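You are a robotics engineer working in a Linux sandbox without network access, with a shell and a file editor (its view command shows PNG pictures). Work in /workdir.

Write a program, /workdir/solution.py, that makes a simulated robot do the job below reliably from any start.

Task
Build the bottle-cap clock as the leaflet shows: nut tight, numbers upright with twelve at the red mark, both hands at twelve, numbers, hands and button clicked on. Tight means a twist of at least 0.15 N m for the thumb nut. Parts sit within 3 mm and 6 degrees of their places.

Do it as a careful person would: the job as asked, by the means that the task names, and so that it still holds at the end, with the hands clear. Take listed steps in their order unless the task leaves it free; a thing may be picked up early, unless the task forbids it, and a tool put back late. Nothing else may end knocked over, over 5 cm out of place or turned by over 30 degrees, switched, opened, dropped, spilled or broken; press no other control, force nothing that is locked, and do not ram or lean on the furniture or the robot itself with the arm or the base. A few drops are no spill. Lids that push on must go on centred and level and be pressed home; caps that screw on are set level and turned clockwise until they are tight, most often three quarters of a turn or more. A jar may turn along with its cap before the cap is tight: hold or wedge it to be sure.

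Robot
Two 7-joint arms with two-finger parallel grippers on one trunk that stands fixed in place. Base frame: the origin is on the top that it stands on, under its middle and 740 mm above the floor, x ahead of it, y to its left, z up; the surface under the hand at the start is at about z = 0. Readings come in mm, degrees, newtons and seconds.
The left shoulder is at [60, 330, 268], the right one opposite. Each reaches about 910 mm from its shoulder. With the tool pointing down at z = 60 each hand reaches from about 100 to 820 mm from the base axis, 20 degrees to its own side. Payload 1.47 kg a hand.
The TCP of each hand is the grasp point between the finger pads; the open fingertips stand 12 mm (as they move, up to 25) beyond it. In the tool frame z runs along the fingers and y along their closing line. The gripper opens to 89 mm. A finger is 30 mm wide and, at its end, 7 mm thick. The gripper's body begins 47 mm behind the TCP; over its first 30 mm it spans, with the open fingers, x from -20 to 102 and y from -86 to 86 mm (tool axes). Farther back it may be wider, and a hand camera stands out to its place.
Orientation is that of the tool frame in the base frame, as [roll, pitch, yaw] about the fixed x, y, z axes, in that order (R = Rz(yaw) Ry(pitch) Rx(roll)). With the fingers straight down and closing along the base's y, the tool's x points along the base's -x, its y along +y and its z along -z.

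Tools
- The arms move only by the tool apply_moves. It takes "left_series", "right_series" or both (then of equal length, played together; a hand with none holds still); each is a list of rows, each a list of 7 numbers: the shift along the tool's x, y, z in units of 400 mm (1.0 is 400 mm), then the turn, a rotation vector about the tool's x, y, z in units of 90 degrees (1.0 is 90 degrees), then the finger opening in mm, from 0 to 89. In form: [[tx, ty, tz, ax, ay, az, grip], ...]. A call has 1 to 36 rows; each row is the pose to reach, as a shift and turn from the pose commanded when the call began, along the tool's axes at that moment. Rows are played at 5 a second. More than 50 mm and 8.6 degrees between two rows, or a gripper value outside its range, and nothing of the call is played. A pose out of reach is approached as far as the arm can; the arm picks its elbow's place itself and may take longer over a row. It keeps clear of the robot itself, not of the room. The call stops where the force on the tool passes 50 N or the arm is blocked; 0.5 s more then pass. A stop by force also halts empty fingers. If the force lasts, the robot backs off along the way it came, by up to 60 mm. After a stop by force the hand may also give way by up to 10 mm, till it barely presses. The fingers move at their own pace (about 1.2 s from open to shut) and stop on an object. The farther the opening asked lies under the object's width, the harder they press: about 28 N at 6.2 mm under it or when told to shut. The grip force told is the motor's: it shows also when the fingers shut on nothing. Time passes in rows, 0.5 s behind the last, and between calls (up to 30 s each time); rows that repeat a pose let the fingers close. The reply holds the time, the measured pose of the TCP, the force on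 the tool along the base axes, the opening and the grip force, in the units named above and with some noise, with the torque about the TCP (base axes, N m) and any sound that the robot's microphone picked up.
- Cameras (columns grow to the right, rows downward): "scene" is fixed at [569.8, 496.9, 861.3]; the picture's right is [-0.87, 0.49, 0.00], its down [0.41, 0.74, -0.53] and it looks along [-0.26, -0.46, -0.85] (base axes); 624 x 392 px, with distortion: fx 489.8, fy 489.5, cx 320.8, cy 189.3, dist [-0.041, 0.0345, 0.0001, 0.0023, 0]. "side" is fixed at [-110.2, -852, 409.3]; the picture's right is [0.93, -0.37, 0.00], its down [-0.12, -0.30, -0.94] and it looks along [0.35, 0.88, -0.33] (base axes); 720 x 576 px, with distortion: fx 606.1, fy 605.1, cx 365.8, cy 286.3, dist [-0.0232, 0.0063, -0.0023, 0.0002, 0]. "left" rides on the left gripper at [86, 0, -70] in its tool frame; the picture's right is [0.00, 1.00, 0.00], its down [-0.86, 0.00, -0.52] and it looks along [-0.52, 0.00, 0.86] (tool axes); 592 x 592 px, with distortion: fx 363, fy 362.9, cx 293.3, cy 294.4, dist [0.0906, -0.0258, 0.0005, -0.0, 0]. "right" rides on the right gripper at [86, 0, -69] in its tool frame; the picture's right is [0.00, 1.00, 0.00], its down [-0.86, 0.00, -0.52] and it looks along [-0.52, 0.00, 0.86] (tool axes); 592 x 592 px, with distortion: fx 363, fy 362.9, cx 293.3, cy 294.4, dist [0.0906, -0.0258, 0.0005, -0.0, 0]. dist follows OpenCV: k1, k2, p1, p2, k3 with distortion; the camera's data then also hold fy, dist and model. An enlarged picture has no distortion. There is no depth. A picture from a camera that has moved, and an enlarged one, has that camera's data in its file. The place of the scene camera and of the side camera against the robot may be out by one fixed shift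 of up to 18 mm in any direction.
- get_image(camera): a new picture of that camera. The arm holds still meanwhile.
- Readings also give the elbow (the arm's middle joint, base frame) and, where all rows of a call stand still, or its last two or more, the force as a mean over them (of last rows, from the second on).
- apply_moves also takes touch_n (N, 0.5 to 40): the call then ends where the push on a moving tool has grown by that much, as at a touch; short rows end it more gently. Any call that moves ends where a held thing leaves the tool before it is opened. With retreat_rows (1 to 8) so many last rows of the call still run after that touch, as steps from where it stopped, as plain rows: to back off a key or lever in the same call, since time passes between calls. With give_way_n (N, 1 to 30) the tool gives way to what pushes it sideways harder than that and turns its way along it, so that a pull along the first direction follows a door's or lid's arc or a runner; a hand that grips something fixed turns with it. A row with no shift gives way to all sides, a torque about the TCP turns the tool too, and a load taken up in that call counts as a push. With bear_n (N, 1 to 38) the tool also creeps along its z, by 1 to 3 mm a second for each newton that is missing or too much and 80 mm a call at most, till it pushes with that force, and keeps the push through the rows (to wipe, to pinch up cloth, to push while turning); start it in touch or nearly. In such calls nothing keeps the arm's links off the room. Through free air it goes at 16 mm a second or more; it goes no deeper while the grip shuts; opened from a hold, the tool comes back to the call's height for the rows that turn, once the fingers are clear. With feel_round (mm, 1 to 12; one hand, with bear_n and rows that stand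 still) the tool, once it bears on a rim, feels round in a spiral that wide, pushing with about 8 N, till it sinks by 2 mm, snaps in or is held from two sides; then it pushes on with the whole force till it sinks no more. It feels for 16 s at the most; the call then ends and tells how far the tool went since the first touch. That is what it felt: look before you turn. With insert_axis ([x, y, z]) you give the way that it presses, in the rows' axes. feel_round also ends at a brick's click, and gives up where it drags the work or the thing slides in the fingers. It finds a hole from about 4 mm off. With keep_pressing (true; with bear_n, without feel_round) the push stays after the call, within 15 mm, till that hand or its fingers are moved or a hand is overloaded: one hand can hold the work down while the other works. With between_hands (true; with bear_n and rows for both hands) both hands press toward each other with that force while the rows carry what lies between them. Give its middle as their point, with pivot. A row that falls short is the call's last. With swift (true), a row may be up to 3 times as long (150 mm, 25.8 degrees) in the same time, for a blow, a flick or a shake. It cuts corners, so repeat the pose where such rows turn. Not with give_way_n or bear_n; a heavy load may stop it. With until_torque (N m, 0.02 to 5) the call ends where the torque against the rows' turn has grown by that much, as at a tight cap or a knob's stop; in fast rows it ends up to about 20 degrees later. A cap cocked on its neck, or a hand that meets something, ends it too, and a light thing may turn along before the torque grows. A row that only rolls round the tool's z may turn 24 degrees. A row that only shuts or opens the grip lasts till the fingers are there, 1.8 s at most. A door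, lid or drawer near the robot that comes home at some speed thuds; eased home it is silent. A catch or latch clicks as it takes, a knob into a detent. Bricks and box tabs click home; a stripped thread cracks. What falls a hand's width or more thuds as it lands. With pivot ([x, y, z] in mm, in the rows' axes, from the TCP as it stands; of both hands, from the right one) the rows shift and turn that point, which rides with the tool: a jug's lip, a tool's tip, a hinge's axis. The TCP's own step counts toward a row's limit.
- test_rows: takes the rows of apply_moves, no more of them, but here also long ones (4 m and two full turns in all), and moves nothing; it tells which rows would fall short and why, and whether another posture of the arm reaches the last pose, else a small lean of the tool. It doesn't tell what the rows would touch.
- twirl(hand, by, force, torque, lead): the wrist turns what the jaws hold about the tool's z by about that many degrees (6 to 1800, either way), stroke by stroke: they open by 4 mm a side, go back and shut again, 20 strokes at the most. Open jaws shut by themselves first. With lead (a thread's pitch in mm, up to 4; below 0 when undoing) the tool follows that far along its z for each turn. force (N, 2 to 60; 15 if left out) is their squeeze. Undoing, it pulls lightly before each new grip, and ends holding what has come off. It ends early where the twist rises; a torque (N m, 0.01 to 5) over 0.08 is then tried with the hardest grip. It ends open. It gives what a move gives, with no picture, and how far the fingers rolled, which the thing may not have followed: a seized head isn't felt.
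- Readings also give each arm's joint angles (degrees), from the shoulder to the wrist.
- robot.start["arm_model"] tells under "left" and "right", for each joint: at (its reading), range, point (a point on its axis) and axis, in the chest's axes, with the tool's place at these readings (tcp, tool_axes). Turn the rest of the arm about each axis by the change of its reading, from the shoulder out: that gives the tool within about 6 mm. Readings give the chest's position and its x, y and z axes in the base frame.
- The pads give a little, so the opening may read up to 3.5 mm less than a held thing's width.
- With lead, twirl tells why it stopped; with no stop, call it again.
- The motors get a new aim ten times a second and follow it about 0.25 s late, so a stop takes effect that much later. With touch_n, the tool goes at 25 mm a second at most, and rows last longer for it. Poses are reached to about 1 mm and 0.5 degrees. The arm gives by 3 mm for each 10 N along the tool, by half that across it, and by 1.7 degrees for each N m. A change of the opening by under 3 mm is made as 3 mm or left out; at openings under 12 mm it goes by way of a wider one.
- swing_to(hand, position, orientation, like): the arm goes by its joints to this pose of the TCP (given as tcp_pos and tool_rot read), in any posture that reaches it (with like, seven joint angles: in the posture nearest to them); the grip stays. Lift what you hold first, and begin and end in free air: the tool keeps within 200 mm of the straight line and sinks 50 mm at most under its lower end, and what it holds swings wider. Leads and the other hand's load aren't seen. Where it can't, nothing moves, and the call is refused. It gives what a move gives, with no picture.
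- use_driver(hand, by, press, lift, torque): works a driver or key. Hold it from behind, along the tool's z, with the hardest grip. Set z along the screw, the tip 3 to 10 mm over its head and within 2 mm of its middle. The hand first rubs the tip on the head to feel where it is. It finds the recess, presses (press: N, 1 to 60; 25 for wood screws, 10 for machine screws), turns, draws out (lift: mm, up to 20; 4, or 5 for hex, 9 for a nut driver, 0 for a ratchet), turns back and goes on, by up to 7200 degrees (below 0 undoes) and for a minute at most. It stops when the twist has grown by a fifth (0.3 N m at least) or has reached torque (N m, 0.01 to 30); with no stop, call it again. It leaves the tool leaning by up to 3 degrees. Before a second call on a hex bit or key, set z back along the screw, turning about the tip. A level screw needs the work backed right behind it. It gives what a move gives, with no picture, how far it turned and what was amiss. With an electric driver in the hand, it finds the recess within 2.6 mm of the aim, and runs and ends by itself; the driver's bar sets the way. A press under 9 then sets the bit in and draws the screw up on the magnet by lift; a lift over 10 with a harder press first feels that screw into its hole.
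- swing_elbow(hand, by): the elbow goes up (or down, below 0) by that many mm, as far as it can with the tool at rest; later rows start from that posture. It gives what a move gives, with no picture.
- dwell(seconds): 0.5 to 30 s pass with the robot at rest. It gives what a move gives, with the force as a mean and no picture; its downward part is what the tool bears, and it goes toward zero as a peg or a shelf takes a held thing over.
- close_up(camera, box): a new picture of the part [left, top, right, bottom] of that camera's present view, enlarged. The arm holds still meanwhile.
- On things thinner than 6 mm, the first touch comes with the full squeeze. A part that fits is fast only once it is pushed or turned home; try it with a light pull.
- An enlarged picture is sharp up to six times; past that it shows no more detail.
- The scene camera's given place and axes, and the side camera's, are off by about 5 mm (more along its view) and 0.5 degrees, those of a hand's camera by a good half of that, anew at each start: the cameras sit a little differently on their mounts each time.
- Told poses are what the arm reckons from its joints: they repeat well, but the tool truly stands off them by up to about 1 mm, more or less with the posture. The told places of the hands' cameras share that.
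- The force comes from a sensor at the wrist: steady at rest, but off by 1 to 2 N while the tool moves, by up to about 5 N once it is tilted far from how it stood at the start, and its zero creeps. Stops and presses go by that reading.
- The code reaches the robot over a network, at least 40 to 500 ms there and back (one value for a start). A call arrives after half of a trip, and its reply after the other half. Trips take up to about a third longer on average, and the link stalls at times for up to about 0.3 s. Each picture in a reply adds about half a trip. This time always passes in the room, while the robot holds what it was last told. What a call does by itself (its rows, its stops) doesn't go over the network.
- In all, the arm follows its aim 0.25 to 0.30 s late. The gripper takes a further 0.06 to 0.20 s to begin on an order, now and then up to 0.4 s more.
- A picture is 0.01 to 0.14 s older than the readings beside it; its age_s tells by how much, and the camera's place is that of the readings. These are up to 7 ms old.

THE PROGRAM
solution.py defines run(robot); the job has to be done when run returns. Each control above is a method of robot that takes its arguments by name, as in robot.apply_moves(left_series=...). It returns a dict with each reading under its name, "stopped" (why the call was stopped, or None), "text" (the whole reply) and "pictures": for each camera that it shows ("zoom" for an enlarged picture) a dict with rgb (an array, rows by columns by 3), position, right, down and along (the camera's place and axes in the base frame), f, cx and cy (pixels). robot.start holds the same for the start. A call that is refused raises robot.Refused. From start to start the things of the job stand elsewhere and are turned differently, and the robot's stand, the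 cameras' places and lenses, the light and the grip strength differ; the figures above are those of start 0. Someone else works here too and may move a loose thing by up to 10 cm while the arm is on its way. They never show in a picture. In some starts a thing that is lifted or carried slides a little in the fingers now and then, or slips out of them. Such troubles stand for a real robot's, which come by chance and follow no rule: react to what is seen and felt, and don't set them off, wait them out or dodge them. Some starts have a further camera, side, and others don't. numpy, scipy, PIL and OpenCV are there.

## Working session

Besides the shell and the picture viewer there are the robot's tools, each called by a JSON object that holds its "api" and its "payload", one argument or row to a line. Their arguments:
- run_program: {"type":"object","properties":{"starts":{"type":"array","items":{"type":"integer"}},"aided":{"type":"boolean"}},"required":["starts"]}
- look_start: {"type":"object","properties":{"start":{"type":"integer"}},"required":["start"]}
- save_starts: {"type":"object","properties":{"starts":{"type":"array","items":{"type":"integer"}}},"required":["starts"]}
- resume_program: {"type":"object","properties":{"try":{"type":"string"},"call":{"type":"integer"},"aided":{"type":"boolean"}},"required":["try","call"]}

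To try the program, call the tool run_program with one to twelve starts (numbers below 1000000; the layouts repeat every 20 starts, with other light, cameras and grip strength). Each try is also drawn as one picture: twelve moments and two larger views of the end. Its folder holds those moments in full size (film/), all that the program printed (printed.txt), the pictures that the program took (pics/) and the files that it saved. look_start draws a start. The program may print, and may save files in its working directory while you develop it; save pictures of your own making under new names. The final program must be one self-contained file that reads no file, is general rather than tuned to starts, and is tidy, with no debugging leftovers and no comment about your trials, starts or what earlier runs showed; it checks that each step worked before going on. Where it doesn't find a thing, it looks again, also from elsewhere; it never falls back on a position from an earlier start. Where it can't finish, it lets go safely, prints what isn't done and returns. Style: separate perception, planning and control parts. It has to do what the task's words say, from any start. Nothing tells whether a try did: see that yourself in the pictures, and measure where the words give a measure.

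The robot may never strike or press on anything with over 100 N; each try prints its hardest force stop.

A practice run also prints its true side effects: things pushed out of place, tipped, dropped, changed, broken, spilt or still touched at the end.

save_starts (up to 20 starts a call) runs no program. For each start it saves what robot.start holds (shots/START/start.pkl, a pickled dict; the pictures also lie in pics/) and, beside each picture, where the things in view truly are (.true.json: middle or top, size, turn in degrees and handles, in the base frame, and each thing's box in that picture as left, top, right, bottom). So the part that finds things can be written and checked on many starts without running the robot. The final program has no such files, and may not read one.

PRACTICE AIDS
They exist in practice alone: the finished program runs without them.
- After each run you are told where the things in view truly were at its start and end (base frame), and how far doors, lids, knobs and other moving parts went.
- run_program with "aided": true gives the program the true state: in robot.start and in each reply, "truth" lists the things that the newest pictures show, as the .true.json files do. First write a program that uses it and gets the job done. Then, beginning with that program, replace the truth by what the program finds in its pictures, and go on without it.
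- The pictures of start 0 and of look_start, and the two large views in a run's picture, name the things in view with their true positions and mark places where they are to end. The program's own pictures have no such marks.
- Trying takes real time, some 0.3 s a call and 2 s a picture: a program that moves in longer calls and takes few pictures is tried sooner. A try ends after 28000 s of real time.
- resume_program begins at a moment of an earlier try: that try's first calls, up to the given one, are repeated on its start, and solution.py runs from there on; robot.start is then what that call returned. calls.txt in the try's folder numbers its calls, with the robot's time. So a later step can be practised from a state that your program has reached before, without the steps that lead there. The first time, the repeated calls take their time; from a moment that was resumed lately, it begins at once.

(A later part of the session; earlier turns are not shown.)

```bash
cd /workdir; cat src/p0_geometry.py src/p1_kit.py
```

```text
"""Builds the bottle-cap clock in the order of its leaflet.

The file has five parts: geometry, the shapes of the kit, perception, planning
and control; the job at the end ties them together. Lengths are in mm, angles
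in degrees, forces in N. A pose is a 4 x 4 matrix in the base frame. In a
part's own frame z is up, the origin lies in the middle of its underside and x
points to twelve o'clock.
"""
import functools
import heapq
import itertools
import math
import re
from dataclasses import dataclass, field

import cv2
import numpy as np
from scipy import ndimage
from scipy.optimize import linear_sum_assignment
from scipy.spatial import ConvexHull
from scipy.spatial.transform import Rotation


class Trouble(Exception):
    """A step did not work out; the message says what was seen or felt."""


class Missing(Trouble):
    """Trying again would not help."""


# ---------------------------------------------------------------------------
# Geometry
# ---------------------------------------------------------------------------

UP = np.array([0.0, 0.0, 1.0])


def frame(position=(0, 0, 0), rotation=np.eye(3)):
    pose = np.eye(4)
    pose[:3, :3] = rotation
    pose[:3, 3] = position
    return pose


def shift(x=0.0, y=0.0, z=0.0):
    return frame((x, y, z))


def turn(x=0.0, y=0.0, z=0.0):
    """The pose that turns by the rotation vector (x, y, z)."""
    return frame(rotation=cv2.Rodrigues(np.radians([x, y, z], dtype=float))[0])


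def motion(six):
    """The pose with the shift six[:3] and the rotation vector six[3:]."""
    return shift(*six[:3]) @ turn(*six[3:])


def six_of(pose):
    return np.r_[pose[:3, 3], Rotation.from_matrix(pose[:3, :3]).as_rotvec(degrees=True)]


def inverse(pose):
    return frame(-pose[:3, :3].T @ pose[:3, 3], pose[:3, :3].T)


def carry(pose, points):
    return np.asarray(points, float) @ pose[:3, :3].T + pose[:3, 3]


def place_of(pose):
    return pose[:3, 3].copy()


def yaw_of(pose):
    return math.degrees(math.atan2(pose[1, 0], pose[0, 0]))


def tilt_of(pose):
    return math.degrees(math.acos(np.clip(pose[2, 2], -1, 1)))


def level(pose):
    """The upright pose with the same place and heading."""
    return frame(place_of(pose)) @ turn(z=yaw_of(pose))


def wrap(angle, period=360.0):
    return (angle + period / 2) % period - period / 2


def length(vector):
    return float(np.linalg.norm(vector))


def unit(vectors):
    return vectors / np.maximum(np.linalg.norm(vectors, axis=-1, keepdims=True), 1e-9)


def bearing(vector):
    return math.degrees(math.atan2(vector[1], vector[0]))


def heading(angle):
    return np.array([math.cos(math.radians(angle)), math.sin(math.radians(angle)), 0.0])


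def gap_between(one, other):
    """Distance and angle between two poses."""
    six = six_of(inverse(one) @ other)
    return length(six[:3]), length(six[3:])


def axes_from(z_axis, x_hint):
    """The rotation with this z axis whose x axis is nearest to the hint."""
    z_axis = unit(np.asarray(z_axis, float))
    y_axis = np.cross(z_axis, x_hint)
    if length(y_axis) < 1e-6:
        y_axis = np.cross(z_axis, np.roll(z_axis, 1) * (1, -1, 0.5))
    y_axis = unit(y_axis)
    return np.c_[np.cross(y_axis, z_axis), y_axis, z_axis]


def pointing_down(position, yaw, lean=0.0):
    """A tool pose, fingers down, camera toward yaw; a lean lifts the camera's side."""
    return frame(position) @ turn(z=yaw) @ turn(x=180) @ turn(y=lean)


class Solid:
    """A convex body, given by its corners."""

    def __init__(self, corners):
        self.corners = np.asarray(corners, float)
        self.hull = ConvexHull(self.corners)
        self.planes = np.unique(np.round(self.hull.equations, 5), axis=0)
        self.low, self.high = self.corners.min(axis=0), self.corners.max(axis=0)

    def moved(self, pose):
        return Solid(carry(pose, self.corners))

    def distance(self, points):
        """At most the distance of each point from the body; below 0 inside it."""
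        return (points @ self.planes[:, :3].T + self.planes[:, 3]).max(axis=-1)

    def hides(self, points, eye, skin=0.05):
        """Which points are behind or inside the body, seen from the eye."""
        start = points @ self.planes[:, :3].T + self.planes[:, 3] + skin
        slope = (self.planes[:, :3] @ eye + self.planes[:, 3] + skin) - start
        crossing = -start / np.where(np.abs(slope) < 1e-9, 1e-9, slope)
        enters = np.where(slope <= -1e-9, crossing, 0).max(axis=1)
        leaves = np.where(slope > -1e-9, crossing, 1).min(axis=1)
        return np.maximum(enters, 0) < np.minimum(leaves, 1)

    def skin(self, step):
        """Points all over the surface, about step apart."""
        points = []
        for a, b, c in self.corners[self.hull.simplices]:
            count = math.ceil(2 * max(length(b - a), length(c - a), length(c - b)) / step)
            u, v = np.array([(i, j) for i in range(count + 1) for j in range(count + 1 - i)]).T / count
            points.append(a + np.outer(u, b - a) + np.outer(v, c - a))
        points = np.vstack(points)
        points = points[np.argsort(-np.linalg.norm(points - points.mean(axis=0), axis=1))]
        return points[np.unique(np.floor(points / step), axis=0, return_index=True)[1]]

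    def edge_points(self, step):
        """Rows of point, direction and the normals of the two faces that meet there."""
        normals, rows = self.hull.equations[:, :3], []
        for face, others in enumerate(self.hull.neighbors):
            for corner, other in enumerate(others):
                if other > face and normals[face] @ normals[other] < 0.99999:
                    a, b = self.corners[np.delete(self.hull.simplices[face], corner)]
                    rows += line_points(a, b, step, normals[face], normals[other])
        return rows


def line_points(a, b, step, normal, other_normal):
    count = max(1, round(length(b - a) / step))
    return [np.r_[a + (b - a) * (k + 0.5) / count, unit(b - a), normal, other_normal]
            for k in range(count)]


def circle(radius, z=0.0, count=48, centre=(0, 0)):
    angles = np.arange(count) * 2 * math.pi / count
    return np.c_[centre[0] + radius * np.cos(angles), centre[1] + radius * np.sin(angles),
                 np.full(count, float(z))]


def box(x_range, y_range, z_range):
    return Solid(list(itertools.product(x_range, y_range, z_range)))


def turned_body(profile, count=48, centre=(0, 0)):
    """A body of revolution about z, from (radius, z) pairs."""
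    return Solid(np.vstack([circle(radius, z, count, centre) for radius, z in profile]))


def prism(outline, z_range):
    return Solid([(x, y, z) for x, y in outline for z in z_range])


class Shape:
    """What a camera can see of a thing: the edges of its solids and flat marks.

    A mark is a closed outline with the normal of its face; lines are drawn
    as a thin dark stroke rather than as the border between two colours. The
    true edges lie within play of these.
    """

    def __init__(self, solids, marks=(), lines=(), step=1.0, play=0.3):
        self.solids, self.play = list(solids), play
        rows = [row for solid in solids for row in solid.edge_points(step)]
        counts = [len(rows)]
        for group in (marks, lines):
            for outline, normal in group:
                for a, b in zip(outline, np.roll(outline, -1, axis=0)):
                    rows += line_points(a, b, step, normal, normal)
            counts.append(len(rows))
        self.points, self.directions, self.normal_a, self.normal_b = np.hsplit(np.array(rows), 4)
        index = np.arange(len(rows))
        self.sharp = (index >= counts[0]) | (np.sum(self.normal_a * self.normal_b, axis=1) < 0.8)
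        self.stroke = index >= counts[1]

    def visible(self, eye):
        """Indices of the edge points in sight, and which of them are on an outline."""
        sight = unit(eye - self.points)
        facing_a = np.sum(sight * self.normal_a, axis=1)
        facing_b = np.sum(sight * self.normal_b, axis=1)
        outline = (facing_a > 0) != (facing_b > 0)
        index = np.flatnonzero(outline | (self.sharp & (np.minimum(facing_a, facing_b) > 0.15)))
        for solid in self.solids:
            index = index[~solid.hides(self.points[index], eye)]
        return index, outline[index]


# ---------------------------------------------------------------------------
# The shapes of the kit and of the hand
# ---------------------------------------------------------------------------

CRADLE_FLOOR, CRADLE_SEAT = 12.0, 28.0
DIAL_FACE, PEG_TOP, PEG_CIRCLE = 5.0, 14.0, 82.0
RISER_TOP, STRIP_TOP, TRAY_TOP = 35.0, 10.0, 12.0
CAP_TOP, LABEL_RADIUS = 6.7, 10.8

# The outlines of the digits on the caps: right and up in tenths of a mm.
DIGITS = {
    "0": "-1,72 -19,68 -27,63 -34,55 -42,35 -44,2 -41,-26 -32,-45 -27,-51 -17,-56 -6,-59 4,-59 20,-54 28,-48 33,-40 "
         "38,-29 42,-15 43,18 39,39 36,48 30,58 18,68 / -4,52 3,52 11,47 15,39 18,23 18,-11 15,-27 10,-36 1,-40 -8,-38 "
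         "-14,-32 -18,-21 -19,-7 -19,20 -17,39 -13,46 -9,50",
    "1": "-8,69 -39,48 -39,30 -12,47 -9,46 -9,-37 -11,-38 -39,-38 -40,-55 -37,-57 45,-57 44,-38 17,-38 16,-37 16,68",
    "2": "-26,64 -32,59 -39,50 -43,39 -43,34 -20,33 -17,41 -13,47 -7,49 1,49 6,48 12,44 15,37 15,30 8,18 -22,-9 "
         "-38,-27 -45,-39 -45,-56 41,-57 41,-37 -15,-36 -11,-28 24,2 34,14 39,29 39,40 36,51 27,62 12,68 -10,69",
    "3": "-9,69 -20,67 -31,61 -40,51 -45,37 -21,34 -17,44 -13,48 -5,51 5,49 11,44 14,38 14,30 12,25 4,19 -15,16 -15,-2 "
         "3,-3 11,-7 17,-15 16,-27 13,-31 8,-35 -7,-37 -17,-32 -23,-20 -46,-22 -47,-24 -41,-39 -30,-50 -15,-56 5,-57 "
         "16,-55 27,-50 34,-44 39,-36 41,-26 41,-17 39,-8 29,2 14,8 26,13 33,20 38,30 38,41 36,49 32,56 23,64 9,69",
    "4": "5,69 -48,-11 -49,-29 -48,-31 7,-31 9,-33 9,-56 31,-57 33,-31 47,-31 49,-30 49,-13 33,-12 32,-11 32,68 / 8,44 "
         "8,-11 -27,-12 -28,-10",
    "5": "-38,69 -42,0 -19,0 -8,7 5,7 9,5 15,0 18,-7 19,-17 17,-25 14,-30 4,-37 -7,-37 -13,-35 -18,-31 -22,-23 -45,-24 "
         "-43,-35 -39,-42 -33,-48 -19,-55 -9,-57 4,-57 19,-53 27,-49 34,-42 41,-30 43,-19 43,-8 41,3 37,11 32,18 27,22 "
         "16,26 -2,27 -17,21 -16,50 -14,51 36,51 36,68",
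    "6": "0,69 -11,68 -20,64 -28,59 -34,51 -39,41 -43,27 -44,-6 -40,-27 -31,-43 -24,-50 -16,-54 -5,-57 6,-57 15,-55 "
         "24,-51 33,-43 40,-28 41,-9 39,1 35,9 29,16 22,21 11,23 -3,23 -11,19 -19,12 -21,13 -20,27 -17,37 -13,43 -6,49 "
         "-2,51 6,50 12,45 17,38 38,42 33,54 25,63 13,68 / -3,6 4,5 11,1 15,-4 17,-11 17,-21 14,-30 10,-35 3,-38 "
         "-4,-38 -11,-34 -16,-27 -19,-18 -19,-9 -15,-1 -10,4",
    "7": "-43,69 -43,49 18,48 -3,15 -14,-5 -21,-24 -24,-39 -25,-56 -1,-57 3,-29 10,-8 22,17 42,49 42,68",
    "8": "-16,68 -26,64 -32,60 -38,54 -42,44 -42,33 -39,23 -32,15 -22,9 -34,3 -41,-5 -45,-16 -44,-31 -38,-43 -27,-52 "
         "-9,-57 12,-56 23,-53 30,-48 36,-42 41,-33 43,-17 38,-4 31,3 19,9 29,15 37,24 39,33 39,43 33,56 27,62 21,65 "
         "5,69 / -11,-1 -5,1 4,0 10,-2 15,-7 17,-14 17,-25 15,-32 11,-37 3,-40 -5,-40 -13,-37 -17,-33 -20,-25 -20,-12 "
         "-16,-5 / -9,51 4,52 12,46 15,39 15,31 13,24 9,20 3,18 -6,18 -11,20 -15,24 -17,29 -17,41 -15,47",
    "9": "-9,69 -27,63 -34,58 -40,50 -45,33 -43,12 -38,2 -33,-4 -28,-8 -18,-12 -1,-12 8,-8 17,-1 17,-10 15,-23 10,-31 "
         "5,-36 -1,-38 -7,-38 -13,-36 -17,-32 -21,-25 -39,-27 -42,-29 -37,-42 -29,-51 -16,-56 1,-57 9,-55 19,-51 "
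         "27,-44 32,-37 37,-25 40,-12 41,21 36,45 26,59 19,65 11,68 / -5,51 1,50 8,47 14,39 16,31 16,21 13,13 7,7 -1,5 "
         "-8,6 -13,9 -18,16 -20,23 -20,33 -17,43 -11,49",
}


@dataclass
class Patch:
    """Points of a thing, all at one height, that show a paint; with a weight below 0, that don't."""
    paint: str
    z: float
    points: np.ndarray
    weight: float = 1.0


@dataclass(eq=False)
class Thing:
    """Something on the table.

    The pattern is how a large thing looks from above, and the front is what
    tells its four quarter turns apart.
    """
    name: str
    shape: Shape
    pattern: tuple = ()
    front: tuple = ()

    @property
    def corners(self):
        return np.vstack([solid.corners for solid in self.shape.solids])

    @property
    def middle(self):
        return (self.corners.min(axis=0) + self.corners.max(axis=0)) / 2

    @property
    def size(self):
        return float(np.ptp(self.corners, axis=0).max())


@dataclass(eq=False)
class Part(Thing):
    """A thing that the robot handles.

    Each hold is a frame on the part whose y axis is a line along which the
    fingers can close; they then stand width apart and may touch the part
    between the two heights of the band. After a turn by period about z the
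    part looks the same. The first of its solids, as many as painted says,
    have its paint. Let go at a tilt under topple, it falls upright. A thin
    part is taken with the fingertips up to graze mm lower than is clear, or
    until they touch. A cap also has a number and a label.
    """
    paint: str = ""
    width: float = 0.0
    band: tuple = ()
    holds: tuple = ()
    period: float = 360.0
    painted: int = 1
    topple: float = 35.0
    graze: float = 0.0
    number: int = 0
    label: Shape = None


def turns(step, first=0.0):
    return [turn(z=angle) for angle in np.arange(first, 360, step)]


def peg_place(hour):
    return PEG_CIRCLE * heading(-30 * hour)


def area(half_x, half_y, centres=((0, 0),), step=4.0):
    """Points that fill a rectangle about each of the centres."""
    xs, ys = (np.linspace(-half, half, round(2 * half / step) + 1) for half in (half_x, half_y))
    return np.array([(centre[0] + x, centre[1] + y) for centre in centres for x in xs for y in ys])


def border(half_x, half_y):
    """Points in a narrow band just outside a rectangle."""
    points = area(half_x + 12, half_y + 12)
    return points[np.any(np.abs(points) > (half_x + 2, half_y + 2), axis=1)]


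def cradle_shape():
    solids = [box((-118, 118), (-118, 118), (0, CRADLE_FLOOR)), box((-34.4, -29.2), (-34.4, 34.4), (12, 16.6))]
    for side in (1, -1):
        solids += [box((-29.2, 34.4), (side * 29.2, side * 34.4), (12, 16.6)),
                   box((29.2, 34.4), (side * 13.3, side * 29.2), (12, 16.6))]
        for end in (1, -1):
            solids += [box((end * 80.3, end * 115.6), (side * 80.3, side * 115.6), (12, CRADLE_SEAT)),
                       box((end * 80.3, end * 115.6), (side * 106.3, side * 115.6), (CRADLE_SEAT, 31.2)),
                       box((end * 106.3, end * 115.6), (side * 80.3, side * 106.3), (CRADLE_SEAT, 31.2))]
    screws = [(circle(4.05, 12.2, 16, centre), UP) for centre in itertools.product((-55, 55), (-100, 100))]
    return Shape(solids, screws, step=3)


def dial_shape():
    pegs = [turned_body([(12.9, DIAL_FACE), (12.9, 12.4), (11.4, PEG_TOP)], 24, peg[:2]) for peg in PEGS]
    return Shape([box((-105, 105), (-105, 105), (0, DIAL_FACE))] + pegs,
                 marks=[(circle(4.75, DIAL_FACE, 16), UP), (RED_MARK, UP)],
                 lines=[(circle(62.9, DIAL_FACE, 96), UP)], step=4)


def shaft_solids():
    return [turned_body([(4.0, 16), (4.0, 33.5), (3.0, 35)], 24), turned_body([(2.8, 35), (2.8, 44.3), (2.0, 45.3)], 24),
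            turned_body([(1.75, 45.3), (1.75, 56.6), (1.0, 58)], 24)]


def bored(solids, radius, height, step=1.0):
    """The shape of solids with a hole along z through them."""
    return Shape(solids, [(circle(radius, height, 24), UP), (circle(radius, 0, 24), -UP)], step=step)


def hand_shape(reach, root, belly, bore):
    blade = [(6.5, root), (0.7 * reach, belly), (reach, 0), (0.7 * reach, -belly), (6.5, -root)]
    return bored([turned_body([(7.5, 0), (7.5, 9)], 24), prism(blade, (0.2, 1.4))], bore, 9)


def number_outlines(number):
    """The printed number as closed outlines in the cap's frame."""
    scale, middles = (1.004, [(0, 0)]) if number < 10 else (0.79, [(-4.13, 0.15), (3.97, 0.15)])
    outlines = [np.array([pair.split(",") for pair in outline.split()], float) * scale / 10 + middle
                for digit, middle in zip(str(number), middles) for outline in DIGITS[digit].split("/")]
    if number in (6, 9):
        outlines.append(np.array([(-3.5, -8.5), (3.5, -8.5), (3.5, -7.2), (-3.5, -7.2)]))
    return [np.c_[outline[:, 1], -outline[:, 0], np.full(len(outline), CAP_TOP)] for outline in outlines]


def cap_part(number):
    marks = number_outlines(number) + [circle(LABEL_RADIUS, CAP_TOP)]
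    return Part(f"cap {number}", Shape([turned_body([(15.7, 0), (13.6, 5.2), (12.4, CAP_TOP)], 24)]),
                paint=("red", "yellow", "teal")[number % 3], width=31.4, band=(0, 4.5), holds=turns(15),
                topple=70, number=number, label=Shape([], [(mark, UP) for mark in marks]))


PEGS = [peg_place(hour) for hour in range(12)]
RED_MARK = np.array([(63.0, 0, DIAL_FACE), (44.1, 9.4, DIAL_FACE), (44.1, -9.4, DIAL_FACE)])
TRAY_PLACES = [np.array([x, y, 23.0]) for x in (-52, 0, 52) for y in (-78, -26, 26, 78)]

CRADLE = Thing("cradle", cradle_shape(), (
    Patch("wood", 12, area(112, 112)), Patch("wood", 12, border(118, 118), -1),
    Patch("orange", 28, area(12, 12, list(itertools.product((-98, 98), repeat=2))), 0.5),
    Patch("orange", 12, area(12, 12, ((98, 0), (-98, 0), (0, 98), (0, -98))), -0.5)),
    (Patch("orange", 16.6, area(0, 8, [(-31.8, 0)])), Patch("orange", 14, area(0, 8, [(31.8, 0)]), -1)))
STRIP = Thing("strip", Shape([box((-120, 120), (-50, 50), (0, STRIP_TOP))], step=3), (
    Patch("wood", STRIP_TOP, area(116, 46)), Patch("wood", STRIP_TOP, border(120, 50), -1)))
TRAY = Thing("tray", Shape([box((-80, 80), (-104, 104), (0, TRAY_TOP))], step=3), (
    Patch("wood", 30, area(6, 6, TRAY_PLACES), -1), Patch("wood", TRAY_TOP, area(76, 100), 1),
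    Patch("wood", TRAY_TOP, border(80, 104), -1)))
SHAFT = Shape(shaft_solids())
RISER = turned_body([(100, 0), (100, RISER_TOP)], 16)

DIAL = Part("board", dial_shape(), (
    Patch("pale", DIAL_FACE, area(100, 100)), Patch("pale", DIAL_FACE, border(105, 105), -0.7),
    Patch("wood", PEG_TOP, area(6, 6, PEGS))),
    (Patch("red", DIAL_FACE, area(4, 4, [(49, 0)])),), width=25.8, band=(DIAL_FACE, 12.4),
    holds=[frame(peg) @ turn(z=side + bearing(peg)) for peg in PEGS for side in (90, -90)])
MOVEMENT = Part("movement", Shape([box((-27.8, 27.8), (-27.8, 27.8), (0, 15.8)), box((27.8, 51.8), (-9.7, 9.7), (0, 2))]
                                  + shaft_solids(), step=1.5, play=0.6),
                paint="black", width=56, band=(5.5, 16), holds=turns(90))
WASHER = Part("washer", bored([turned_body([(12, 0), (12, 1.6)])], 4.4, 1.6),
              paint="steel", width=24, band=(0, 1.6), holds=turns(15), period=30, graze=2.0)
NUT = Part("nut", bored([turned_body([(11.5, 0), (11.5, 9)], 12)], 4.3, 9),
           paint="yellow", width=22.2, band=(0, 9), holds=turns(30, 15), period=30, topple=55)
CAPS = [cap_part(number) for number in (12, 3, 6, 9, 1, 4, 7, 10, 2, 5, 8, 11)]
HOUR_HAND = Part("hour hand", hand_shape(46, 3.05, 6.0, 2.9),
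                 paint="black", width=15, band=(0, 9), holds=turns(15), painted=2)
MINUTE_HAND = Part("minute hand", hand_shape(64, 3.0, 3.9, 1.85),
                   paint="blue", width=15, band=(0, 9), holds=turns(15), painted=2)
BUTTON = Part("button", Shape([turned_body([(6.5, 0), (6.5, 9), (3.5, 11.5)], 24)], [(circle(1.85, 0, 24), -UP)]),
              paint="red", width=13, band=(0, 9), holds=turns(15), period=30)
HANDS = (HOUR_HAND, MINUTE_HAND)


@dataclass
class Seat:
    """Where a part ends, as the height of its underside above that of the cradle or the board.

    It begins to enter mouth mm higher, and can be let go from slack mm higher
    on. The fingers bring it no lower than drop mm above its seat.
    """
    height: float
    mouth: float
    slack: float
    drop: float = 0.0


SEATS = {MOVEMENT: Seat(CRADLE_FLOOR, 5, 2.4), DIAL: Seat(CRADLE_SEAT, 42, 2.4), WASHER: Seat(DIAL_FACE, 37, 14, 4),
         NUT: Seat(6.6, 35.5, 7.5), HOUR_HAND: Seat(17.8, 24.5, 9), MINUTE_HAND: Seat(27.8, 14.5, 8),
         BUTTON: Seat(38, 4.5, 2.5), **{cap: Seat(9.2, 5, 2.5) for cap in CAPS}}

PAD_HALF_WIDTH = 15.0


def fingertip(opening):
    """How far the fingertips stand beyond the TCP; they swing on links of 55 mm."""
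    return math.sqrt(55 ** 2 - (opening / 2 - 9) ** 2) - 29.75


def finger_solids(opening, tip=None):
    tip = fingertip(opening) if tip is None else tip
    solids = []
    for side in (1, -1):
        sections = [((-16, 16), (0, 7), (0, 42))], [((-9, 9), (3, 13), (9,)), ((-13, 13), (3, 36), (52, 70))]
        for group in sections:
            solids.append(Solid([(x, side * (opening / 2 + y), tip - z)
                                 for section in group for x, y, z in itertools.product(*section)]))
    return solids


def body_solids(opening):
    span = max(55, opening / 2 + 42)
    return [box((-20, 20), (-span, span), (-77, -47)), box((20, 102), (-35, 35), (-100, -47)),
            box((-55, 45), (-52, 52), (-150, -77)), turned_body([(45, -280), (45, -150)], 12)]
```

```bash
cd /workdir; cat src/p4_planning.py
```

```text
# ---------------------------------------------------------------------------
# Planning: what an arm reaches, what is in the way, and how to take a part
# ---------------------------------------------------------------------------

GRASP_ROOM, RELEASE_ROOM = 8.0, 4.0
HOVER, HEADROOM = 35.0, 7.0
MOST_CHECKS = 250


class Chain:
    """The joints of one arm, as the robot describes them."""

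    def __init__(self, start, side):
        model = start["arm_model"][side]
        chest = frame(start["chest position"], np.array(start["chest axes"]).T)
        self.rest, self.limits = np.array(model["at"]), np.array(model["range"])
        self.points = carry(chest, model["point"])
        self.axes = unit(np.array(model["axis"]) @ chest[:3, :3].T)
        self.tool = chest @ frame(model["tcp"], Rotation.from_matrix(np.array(model["tool_axes"]).T).as_matrix())
        self.foot = self.points[0] * (1, 1, 0)
        self.roll_sense = -np.sign(self.axes[6] @ self.tool[:3, 2])

    def forward(self, angles):
        """The tool's pose, and a point on each joint's axis with that axis."""
        swings = Rotation.from_rotvec(self.axes * (angles - self.rest)[:, None], degrees=True).as_matrix()
        pose, points, axes = np.eye(4), [], []
        for point, axis, swing in zip(self.points, self.axes, swings):
            points.append(carry(pose, point))
            axes.append(pose[:3, :3] @ axis)
            pose = pose @ frame(point - swing @ point, swing)
        return pose @ self.tool, np.array(points), np.array(axes)

    def solve(self, tool):
        """Joint angles for a tool pose, with the elbow up and room to spare; None out of reach."""
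        azimuth, *_, roll = self.polar(tool)
        angles = np.array([azimuth * self.axes[0, 2], 0, 0, 110, 0, 70, self.roll_sense * roll])
        spare = np.array([5, 5, 5, 4, 5, 5, 10])
        for _ in range(30):
            pose, points, axes = self.forward(angles)
            miss = np.r_[(place_of(tool) - place_of(pose)) / 300, np.radians(six_of(tool @ inverse(pose))[3:])]
            if length(miss) < 1e-3:
                return angles
            slopes = np.vstack([np.cross(axes, place_of(pose) - points).T / 300, axes.T])
            slopes[:, 2] = 0
            step = slopes.T @ np.linalg.solve(slopes @ slopes.T + 1e-4 * np.eye(6), miss)
            angles = angles + np.degrees(step) * min(1, 0.5 / np.abs(step).max())
            angles = np.clip(angles, self.limits[:, 0] + spare, self.limits[:, 1] - spare)
        return None

    def polar(self, tool, angles=None):
        """A tool pose as azimuth, radius and height about the foot, two angles of lean and the roll."""
        x, y, z = place_of(tool) - self.foot
        azimuth = bearing((x, y))
        local = turn(z=-azimuth) @ tool @ turn(x=180)
        lean = unit(np.cross(UP, local[:3, 2])) * tilt_of(local)
        roll = yaw_of(turn(*-lean) @ local)
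        if angles is not None:
            roll = self.roll_sense * angles[6] + wrap(roll - self.roll_sense * angles[6])
        return np.array([azimuth, math.hypot(x, y), z, lean[0], lean[1], roll])

    def from_polar(self, values):
        azimuth, radius, z, lean_x, lean_y, roll = values
        return (frame(self.foot) @ turn(z=azimuth) @ shift(radius, 0, z) @ turn(lean_x, lean_y)
                @ turn(z=roll) @ turn(x=180))


class Bench:
    """Where the things on the table are known to be, and which parts are fitted."""

    def __init__(self, chains):
        self.poses, self.fitted = {}, []
        self.robot = [turned_body([(60, 0), (60, 330)], 12, centre)
                      for centre in [(10, 0)] + [chain.foot[:2] for chain in chains]]
        self.papers, self.stands, self.bare_spots = [], [], []

    def solids(self, thing):
        return [solid.moved(self.poses[thing]) for solid in thing.shape.solids]

    def obstacles(self, without=None):
        return (self.robot + self.papers + self.stands
                + [solid for thing in self.poses if thing is not without for solid in self.solids(thing)])

    def near(self, point, without, within=150):
        """The solids that may hide something at the point."""
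        return [solid for solid in self.obstacles(without) if solid.distance(point) < within and solid.high[2] > point[2]]

    def lookalikes(self, part):
        """Solids in which the part's paint may show without being the part."""
        solids = [solid for thing in self.poses if isinstance(thing, Part) and thing not in (part, DIAL)
                  for solid in self.solids(thing)]
        if DIAL in self.poses and part.paint == "red":
            solids.append(prism(RED_MARK[:, :2], (DIAL_FACE - 1, DIAL_FACE)).moved(self.poses[DIAL]))
        return self.robot + self.papers + solids

    def move_board(self, pose):
        """Takes a new pose for the board; what is fitted moves along."""
        change = pose @ inverse(self.poses[DIAL])
        for part in {DIAL, *self.fitted}:
            self.poses[part] = change @ self.poses[part]

    def seat(self, part):
        """The pose in which the part is to end."""
        base = self.poses[CRADLE if part in (MOVEMENT, DIAL) else DIAL]
        if part is MOVEMENT:
            x, y = 0, 0
        elif part.number:
            x, y, _ = peg_place(part.number)
        else:
            x, y, _ = carry(inverse(base) @ self.poses[MOVEMENT], (0, 0, 45))
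        return base @ shift(x, y, SEATS[part].height)

    def free_spots(self, part, point, count=3):
        """Places on the bare table, near a point, with room for the part and the fingers."""
        obstacles, spots = self.obstacles(part), []
        for spot in sorted(self.bare_spots, key=lambda spot: length(spot - point)):
            if (len(spots) < count and all(length(spot - other) > 70 for other in spots)
                    and min(solid.distance(spot + 5 * UP) for solid in obstacles) > 40 + part.size / 3):
                spots.append(spot)
        return spots


@dataclass
class Cloud:
    """Points on a moving thing, each with the room that it needs."""
    points: np.ndarray
    radii: np.ndarray

    @staticmethod
    def around(solids, step, radius):
        points = np.vstack([solid.skin(step) for solid in solids])
        return Cloud(points, np.full(len(points), float(radius)))

    def moved(self, pose):
        return Cloud(carry(pose, self.points), self.radii)

    def __add__(self, other):
        return Cloud(np.vstack([self.points, other.points]), np.r_[self.radii, other.radii])

    def clearance(self, obstacles, enough=12.0):
        """The least distance to the table and the obstacles, up to enough."""
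        least = min(enough, (self.points[:, 2] - self.radii).min())
        low = self.points - (self.radii + enough)[:, None]
        high = self.points + (self.radii + enough)[:, None]
        lowest, highest = low.min(axis=0), high.max(axis=0)
        for solid in obstacles:
            if np.all(solid.low < highest) and np.all(solid.high > lowest):
                near = np.flatnonzero(low[:, 2] < solid.high[2])
                near = near[np.all((low[near] < solid.high) & (high[near] > solid.low), axis=1)]
                if len(near):
                    least = min(least, (solid.distance(self.points[near]) - self.radii[near]).min())
        return least

    def room_below(self, obstacles, margin):
        """How far the points can sink and still keep a margin."""
        depth = 0.0
        for _ in range(8):
            step = self.moved(shift(z=-depth)).clearance(obstacles, 40) - margin
            if step < 1:
                break
            depth += step
        return depth


@functools.lru_cache(maxsize=None)
def finger_cloud(opening, room=0):
    """The fingers at an opening, and opened by room from there."""
    clouds = [Cloud.around(finger_solids(width, fingertip(opening)), 2.5, 0) for width in {opening, opening + room}]
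    cloud = functools.reduce(Cloud.__add__, clouds)
    behind = fingertip(opening) - cloud.points[:, 2]
    keep = (behind < 12) | (np.arange(len(behind)) % 5 == 0)
    return Cloud(cloud.points[keep], np.interp(behind[keep], (12, 30), (0, 4)))


@functools.lru_cache(maxsize=None)
def body_cloud(opening):
    return Cloud.around(body_solids(opening), 12, 8)


@functools.lru_cache(maxsize=None)
def part_cloud(part):
    return Cloud.around(part.shape.solids, max(2.0, np.ptp(part.corners) / 25), 0)


def arm_fits(chain, tool, opening, obstacles):
    """Whether the arm can hold the tool there with its body, wrist and forearm clear."""
    if body_cloud(round(opening)).moved(tool).clearance(obstacles) < 0:
        return False
    angles = chain.solve(tool)
    if angles is None:
        return False
    points = chain.forward(angles)[1]
    forearm = Cloud(np.linspace(points[3], points[5], 8), np.full(8, 62.0))
    return forearm.clearance([solid for solid in obstacles if solid.distance(chain.foot + UP) > 0]) >= 0


def tool_fits(chain, tool, opening, obstacles):
    return (finger_cloud(round(opening)).moved(tool).clearance(obstacles) > 8
            and arm_fits(chain, tool, opening, obstacles))


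def parking_pose(chain, bench):
    """High up and to the arm's own side of the cradle."""
    side = np.sign(chain.foot[1])
    aside = np.clip(side * bench.poses[CRADLE][1, 3] + 150, 0, 250) if CRADLE in bench.poses else 0
    return chain.from_polar((side * math.degrees(math.asin(aside / 290)), 290, 330, 0, 0, 0))


def overhead_pose(arm, eye):
    """The tool pose at which the camera looks straight down from the eye, with the fingers on its far side."""
    for spin in sorted(range(-180, 180, 10), key=abs):
        tool = frame(eye, axes_from(-UP, heading(90 + spin))) @ inverse(arm.mount)
        if arm.chain.solve(tool) is not None:
            return tool
    raise Trouble(f"the {arm.side} camera cannot look down from {eye}")


def vantages(arm, point, height, wanted_roll, visited, obstacles):
    """Yields tool poses near a roll, each unlike the others, that show the point from a side not yet visited."""
    chain, (ahead, _, behind) = arm.chain, place_of(arm.mount)
    azimuth, stands, offered = bearing(point - chain.foot), [], []

    def sight(tool):
        return unit(place_of(tool @ arm.mount) - point)

    for roll, lean, slant in itertools.product(range(-150, 151, 15), (0, -15, 15, -30, 30), (25, 10, 35)):
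        tool = (pointing_down(point, azimuth + roll, lean)
                @ shift(x=(height - behind) * math.tan(math.radians(slant)) - ahead, z=-height))
        alike = sum(max(0, 0.5 - length(sight(tool) - sight(other))) for other in visited)
        stands.append((abs(roll - wanted_roll) / 60 + abs(slant - 25) / 30 + strain(chain, tool) + 8 * alike, tool))
    for _, tool in sorted(stands, key=lambda stand: stand[0])[:200]:
        if all(wrists_apart(tool, other) for other in offered) and tool_fits(chain, tool, arm.opening, obstacles):
            offered.append(tool)
            yield tool


def wrists_apart(tool, other):
    return length(carry(tool, (0, 0, -250)) - carry(other, (0, 0, -250))) > 35


def routes(chain, start, angles, goal, cloud, obstacles, low=False):
    """Clear ways between two tool poses, the low ones first: up, round the arm's foot and down.

    If low is asked for, the first way follows the tops of what it passes over.
    """
    first, last = chain.polar(start, angles), chain.polar(goal, chain.solve(goal))
    change = np.abs(last - first)
    count = max(1, math.ceil(max(change[0] * max(first[1], last[1]) / 1400, change[1] / 25, *(change[3:] / 8))))
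    wanted = min(10, *(cloud.moved(pose).clearance(obstacles) - 1 for pose in (start, goal)))
    line, top = np.linspace(first, last, 2 * count + 1), max(first[2], last[2])
    heights = [np.minimum(line[:, 2] + 80, top), line[:, 2]] + [top + rise for rise in (0, 20, 45, 80, 130, 200)]
    for height, bulge in itertools.product(heights[0 if change[2] > 20 else 2:], (0, -60, 60)):
        way = line.copy()
        way[:, 2] = height
        way[:, 1] += bulge * np.sin(np.linspace(0, math.pi, len(way)))
        poses = [chain.from_polar(values) for values in way]
        if all(cloud.moved(pose).clearance(obstacles) >= wanted for pose in poses):
            if low:
                dips = np.array([cloud.moved(pose).room_below(obstacles, HEADROOM) for pose in poses])
                dips = ndimage.minimum_filter1d(dips, 5)
                dips[[0, -1]] = np.minimum(dips, way[:, 2] - line[:, 2])[[0, -1]]
                yield [shift(z=-dip) @ pose for dip, pose in zip(dips[::2], poses[::2])] + [goal]
                low = False
            yield poses[::2] + [goal]


@dataclass
class Plan:
    """How to move a part: the tool's pose on it, and where it is to end."""
    chain: Chain
    grasp: np.ndarray
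    target: np.ndarray
    room: float


def grasp_on(part, hold, lean, aside=0.0, depth=0.0):
    """The tool's pose on the part; the middle of its band lies aside on the pads and depth behind their tips."""
    return (hold @ shift(z=np.mean(part.band)) @ turn(x=180) @ turn(y=lean)
            @ shift(x=-aside, z=depth - fingertip(part.width)))


@functools.lru_cache(maxsize=None)
def seatings(part, lean):
    """Places for the part on the pads as (cost, aside, depth), those that hold it best first."""
    line = np.linspace((0, 0, part.band[0]), (0, 0, part.band[1]), 12)
    options = []
    for aside, depth in itertools.product((0, -5, 5, -9, 9, -11.5, 11.5), np.arange(-1, 8, 0.5)):
        x, _, z = carry(inverse(grasp_on(part, np.eye(4), lean, aside, depth)), line).T
        inside = np.minimum(PAD_HALF_WIDTH - np.abs(x), fingertip(part.width) - z)
        held = np.clip(inside / 2.5, 0, 1).mean()
        if held > 0.35:
            options.append((2 * (1 - held) + 0.03 * abs(aside) + 0.02 * depth, aside, depth))
    return sorted(options)


def fixed_targets(part, seat):
    """The poses in which a part is let go in its seat."""
    poses = [shift(z=SEATS[part].drop) @ seat @ spin for spin in turns(part.period)]
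    return lambda chain, grasp: [(0, pose) for pose in poses]


def resting_targets(part, spots):
    """Poses in which a part can be let go over one of the spots; the more upright, the cheaper."""
    corners, middle = part.corners, part.middle

    def targets(chain, grasp):
        options = []
        for lean in range(-60, 61, 5):
            tilt = tilt_of(pointing_down((0, 0, 0), 0, lean) @ inverse(grasp))
            options.append((tilt / 8 + 6 * (tilt > part.topple), lean))
        options.sort(key=lambda option: option[0] + lean_strain(abs(option[1])))
        found = []
        for cost, lean in options[:2] + [option for option in options[2:] if option[1] in (-30, -15, 40)]:
            for rank, spot in enumerate(spots):
                for roll in (0, 90, -90):
                    pose = pointing_down((0, 0, 0), bearing(spot - chain.foot) + roll, lean) @ inverse(grasp)
                    x, y, _ = spot - carry(pose, middle)
                    pose = shift(x, y, -carry(pose, corners)[:, 2].min()) @ pose
                    found += [(cost + 0.2 * rank + drop / 5, shift(z=drop) @ pose)
                              for drop in ((0, 3) if lean > -30 else (0, 3, 10, 20))]
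        return found

    return targets


def plan_moves(chains, part, source, targets, obstacles, most_effort):
    """Yields plans for taking a part from its source to one of the targets, the best first.

    targets(chain, grasp) lists (cost, pose of the part). The first chain is
    preferred. Candidates are only checked in full at the head of the queue.
    """
    queue, order = [], itertools.count()
    for chain, (index, hold), lean in itertools.product(chains, enumerate(part.holds), range(-180, 180, 10)):
        grasp = grasp_on(part, hold, lean)
        effort = strain(chain, source @ grasp) + hindrance(part, hold) + 0.7 * (chain is not chains[0])
        if effort < most_effort:
            for cost, target in targets(chain, grasp):
                cost += effort + strain(chain, target @ grasp)
                queue.append((cost, next(order), (chain, index, lean, target)))
    heapq.heapify(queue)
    space, checked = Space(part, obstacles), 0
    while queue:
        cost, _, entry = heapq.heappop(queue)
        if isinstance(entry, Plan):
            yield entry
        elif checked < MOST_CHECKS:
            chain, index, lean, target = entry
            grasp = grasp_on(part, part.holds[index], lean)
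            if space.admits(chain, source @ grasp) and space.admits(chain, target @ grasp):
                checked += 1
                best = best_seating(part, part.holds[index], lean, source, target, space)
                if best:
                    heapq.heappush(queue, (cost + best[0] - 1.0, next(order), Plan(chain, best[1], target, best[2])))


class Space:
    """The room that the obstacles leave to a hand that holds a part; answers are kept."""

    def __init__(self, part, obstacles):
        self.width, self.obstacles, self.answers = round(part.width), obstacles, {}

    def recall(self, question, pose, decimals, work_out):
        key = question, (np.round(pose[:3] * (20, 20, 20, 1), decimals) + 0.0).tobytes()
        if key not in self.answers:
            self.answers[key] = work_out()
        return self.answers[key]

    def admits(self, chain, tool):
        """Whether the arm fits in there and on its way up from there."""
        return self.recall(chain, tool, 0, lambda: all(
            arm_fits(chain, shift(z=z) @ tool, self.width + GRASP_ROOM, self.obstacles) for z in (0, HOVER + 15)))

    def spare(self, tool, room):
        """How far the fingers stay from everything, shut or opened by room."""
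        near = self.recall(None, frame(place_of(tool) / 20), 0, lambda: [
            solid for solid in self.obstacles if solid.distance(place_of(tool)) < 130])
        return self.recall(room, tool, 1, lambda: finger_cloud(self.width, room).moved(tool).clearance(near, 1.5))


def strain(chain, tool):
    """A cost for tool poses that lean, roll far, or lie near the ends of the arm's reach or near the other arm."""
    offset = place_of(tool) - chain.foot
    roll = abs(wrap(yaw_of(tool) - bearing(offset)))
    radius = length(offset[:2])
    lean = math.degrees(math.acos(min(1.0, max(-1.0, -tool[2, 2]))))
    from_other = length((place_of(tool) - 200 * tool[:3, 2] - chain.foot * (1, -1, 0))[:2])
    return (lean_strain(lean) + 0.3 * (roll / 180) ** 2 + max(radius - 620, 250 - radius, 0) / 150
            + max(260 - from_other, 0) / 40)


def lean_strain(lean):
    return lean / 15 + (max(lean - 40, 0) / 20) ** 2


def hindrance(part, hold):
    """A cost for holds in which the camera sees little of a hand's blade."""
    return 0.3 * abs(hold[1, 0]) if part in HANDS else 0


def best_seating(part, hold, lean, source, target, space):
    """The firmest clear grasp with this hold and lean, as (cost, grasp, room to open); or None."""
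    middle = carry(hold, (0, 0, np.mean(part.band)))
    own = [solid for solid in part.shape.solids if 0 < solid.distance(middle) < 60]
    width, best = round(part.width), None
    tips = np.array([(x, y * width / 2, fingertip(width)) for x in (-16, 16) for y in (-1, 1)])
    for cost, aside, depth in seatings(part, lean):
        if best and cost >= best[0]:
            break
        grasp = grasp_on(part, hold, lean, aside, depth)
        if min(carry(pose @ grasp, tips)[:, 2].min() for pose in (source, target)) < 0.8:
            continue
        if min(space.spare(pose @ grasp, RELEASE_ROOM) for pose in (source, target)) < 0.7:
            continue
        fingers = carry(grasp, finger_cloud(width, RELEASE_ROOM).points)
        spare = min([space.spare(target @ grasp, RELEASE_ROOM)] + [solid.distance(fingers).min() for solid in own])
        for extra, room in ((0, GRASP_ROOM), (0.5, RELEASE_ROOM)):
            least = min(spare, space.spare(source @ grasp, room))
            total = cost + extra + 0.8 * (1.5 - least)
            if least >= 0.7 and (best is None or total < best[0]):
                best = total, grasp, room
    return best
```

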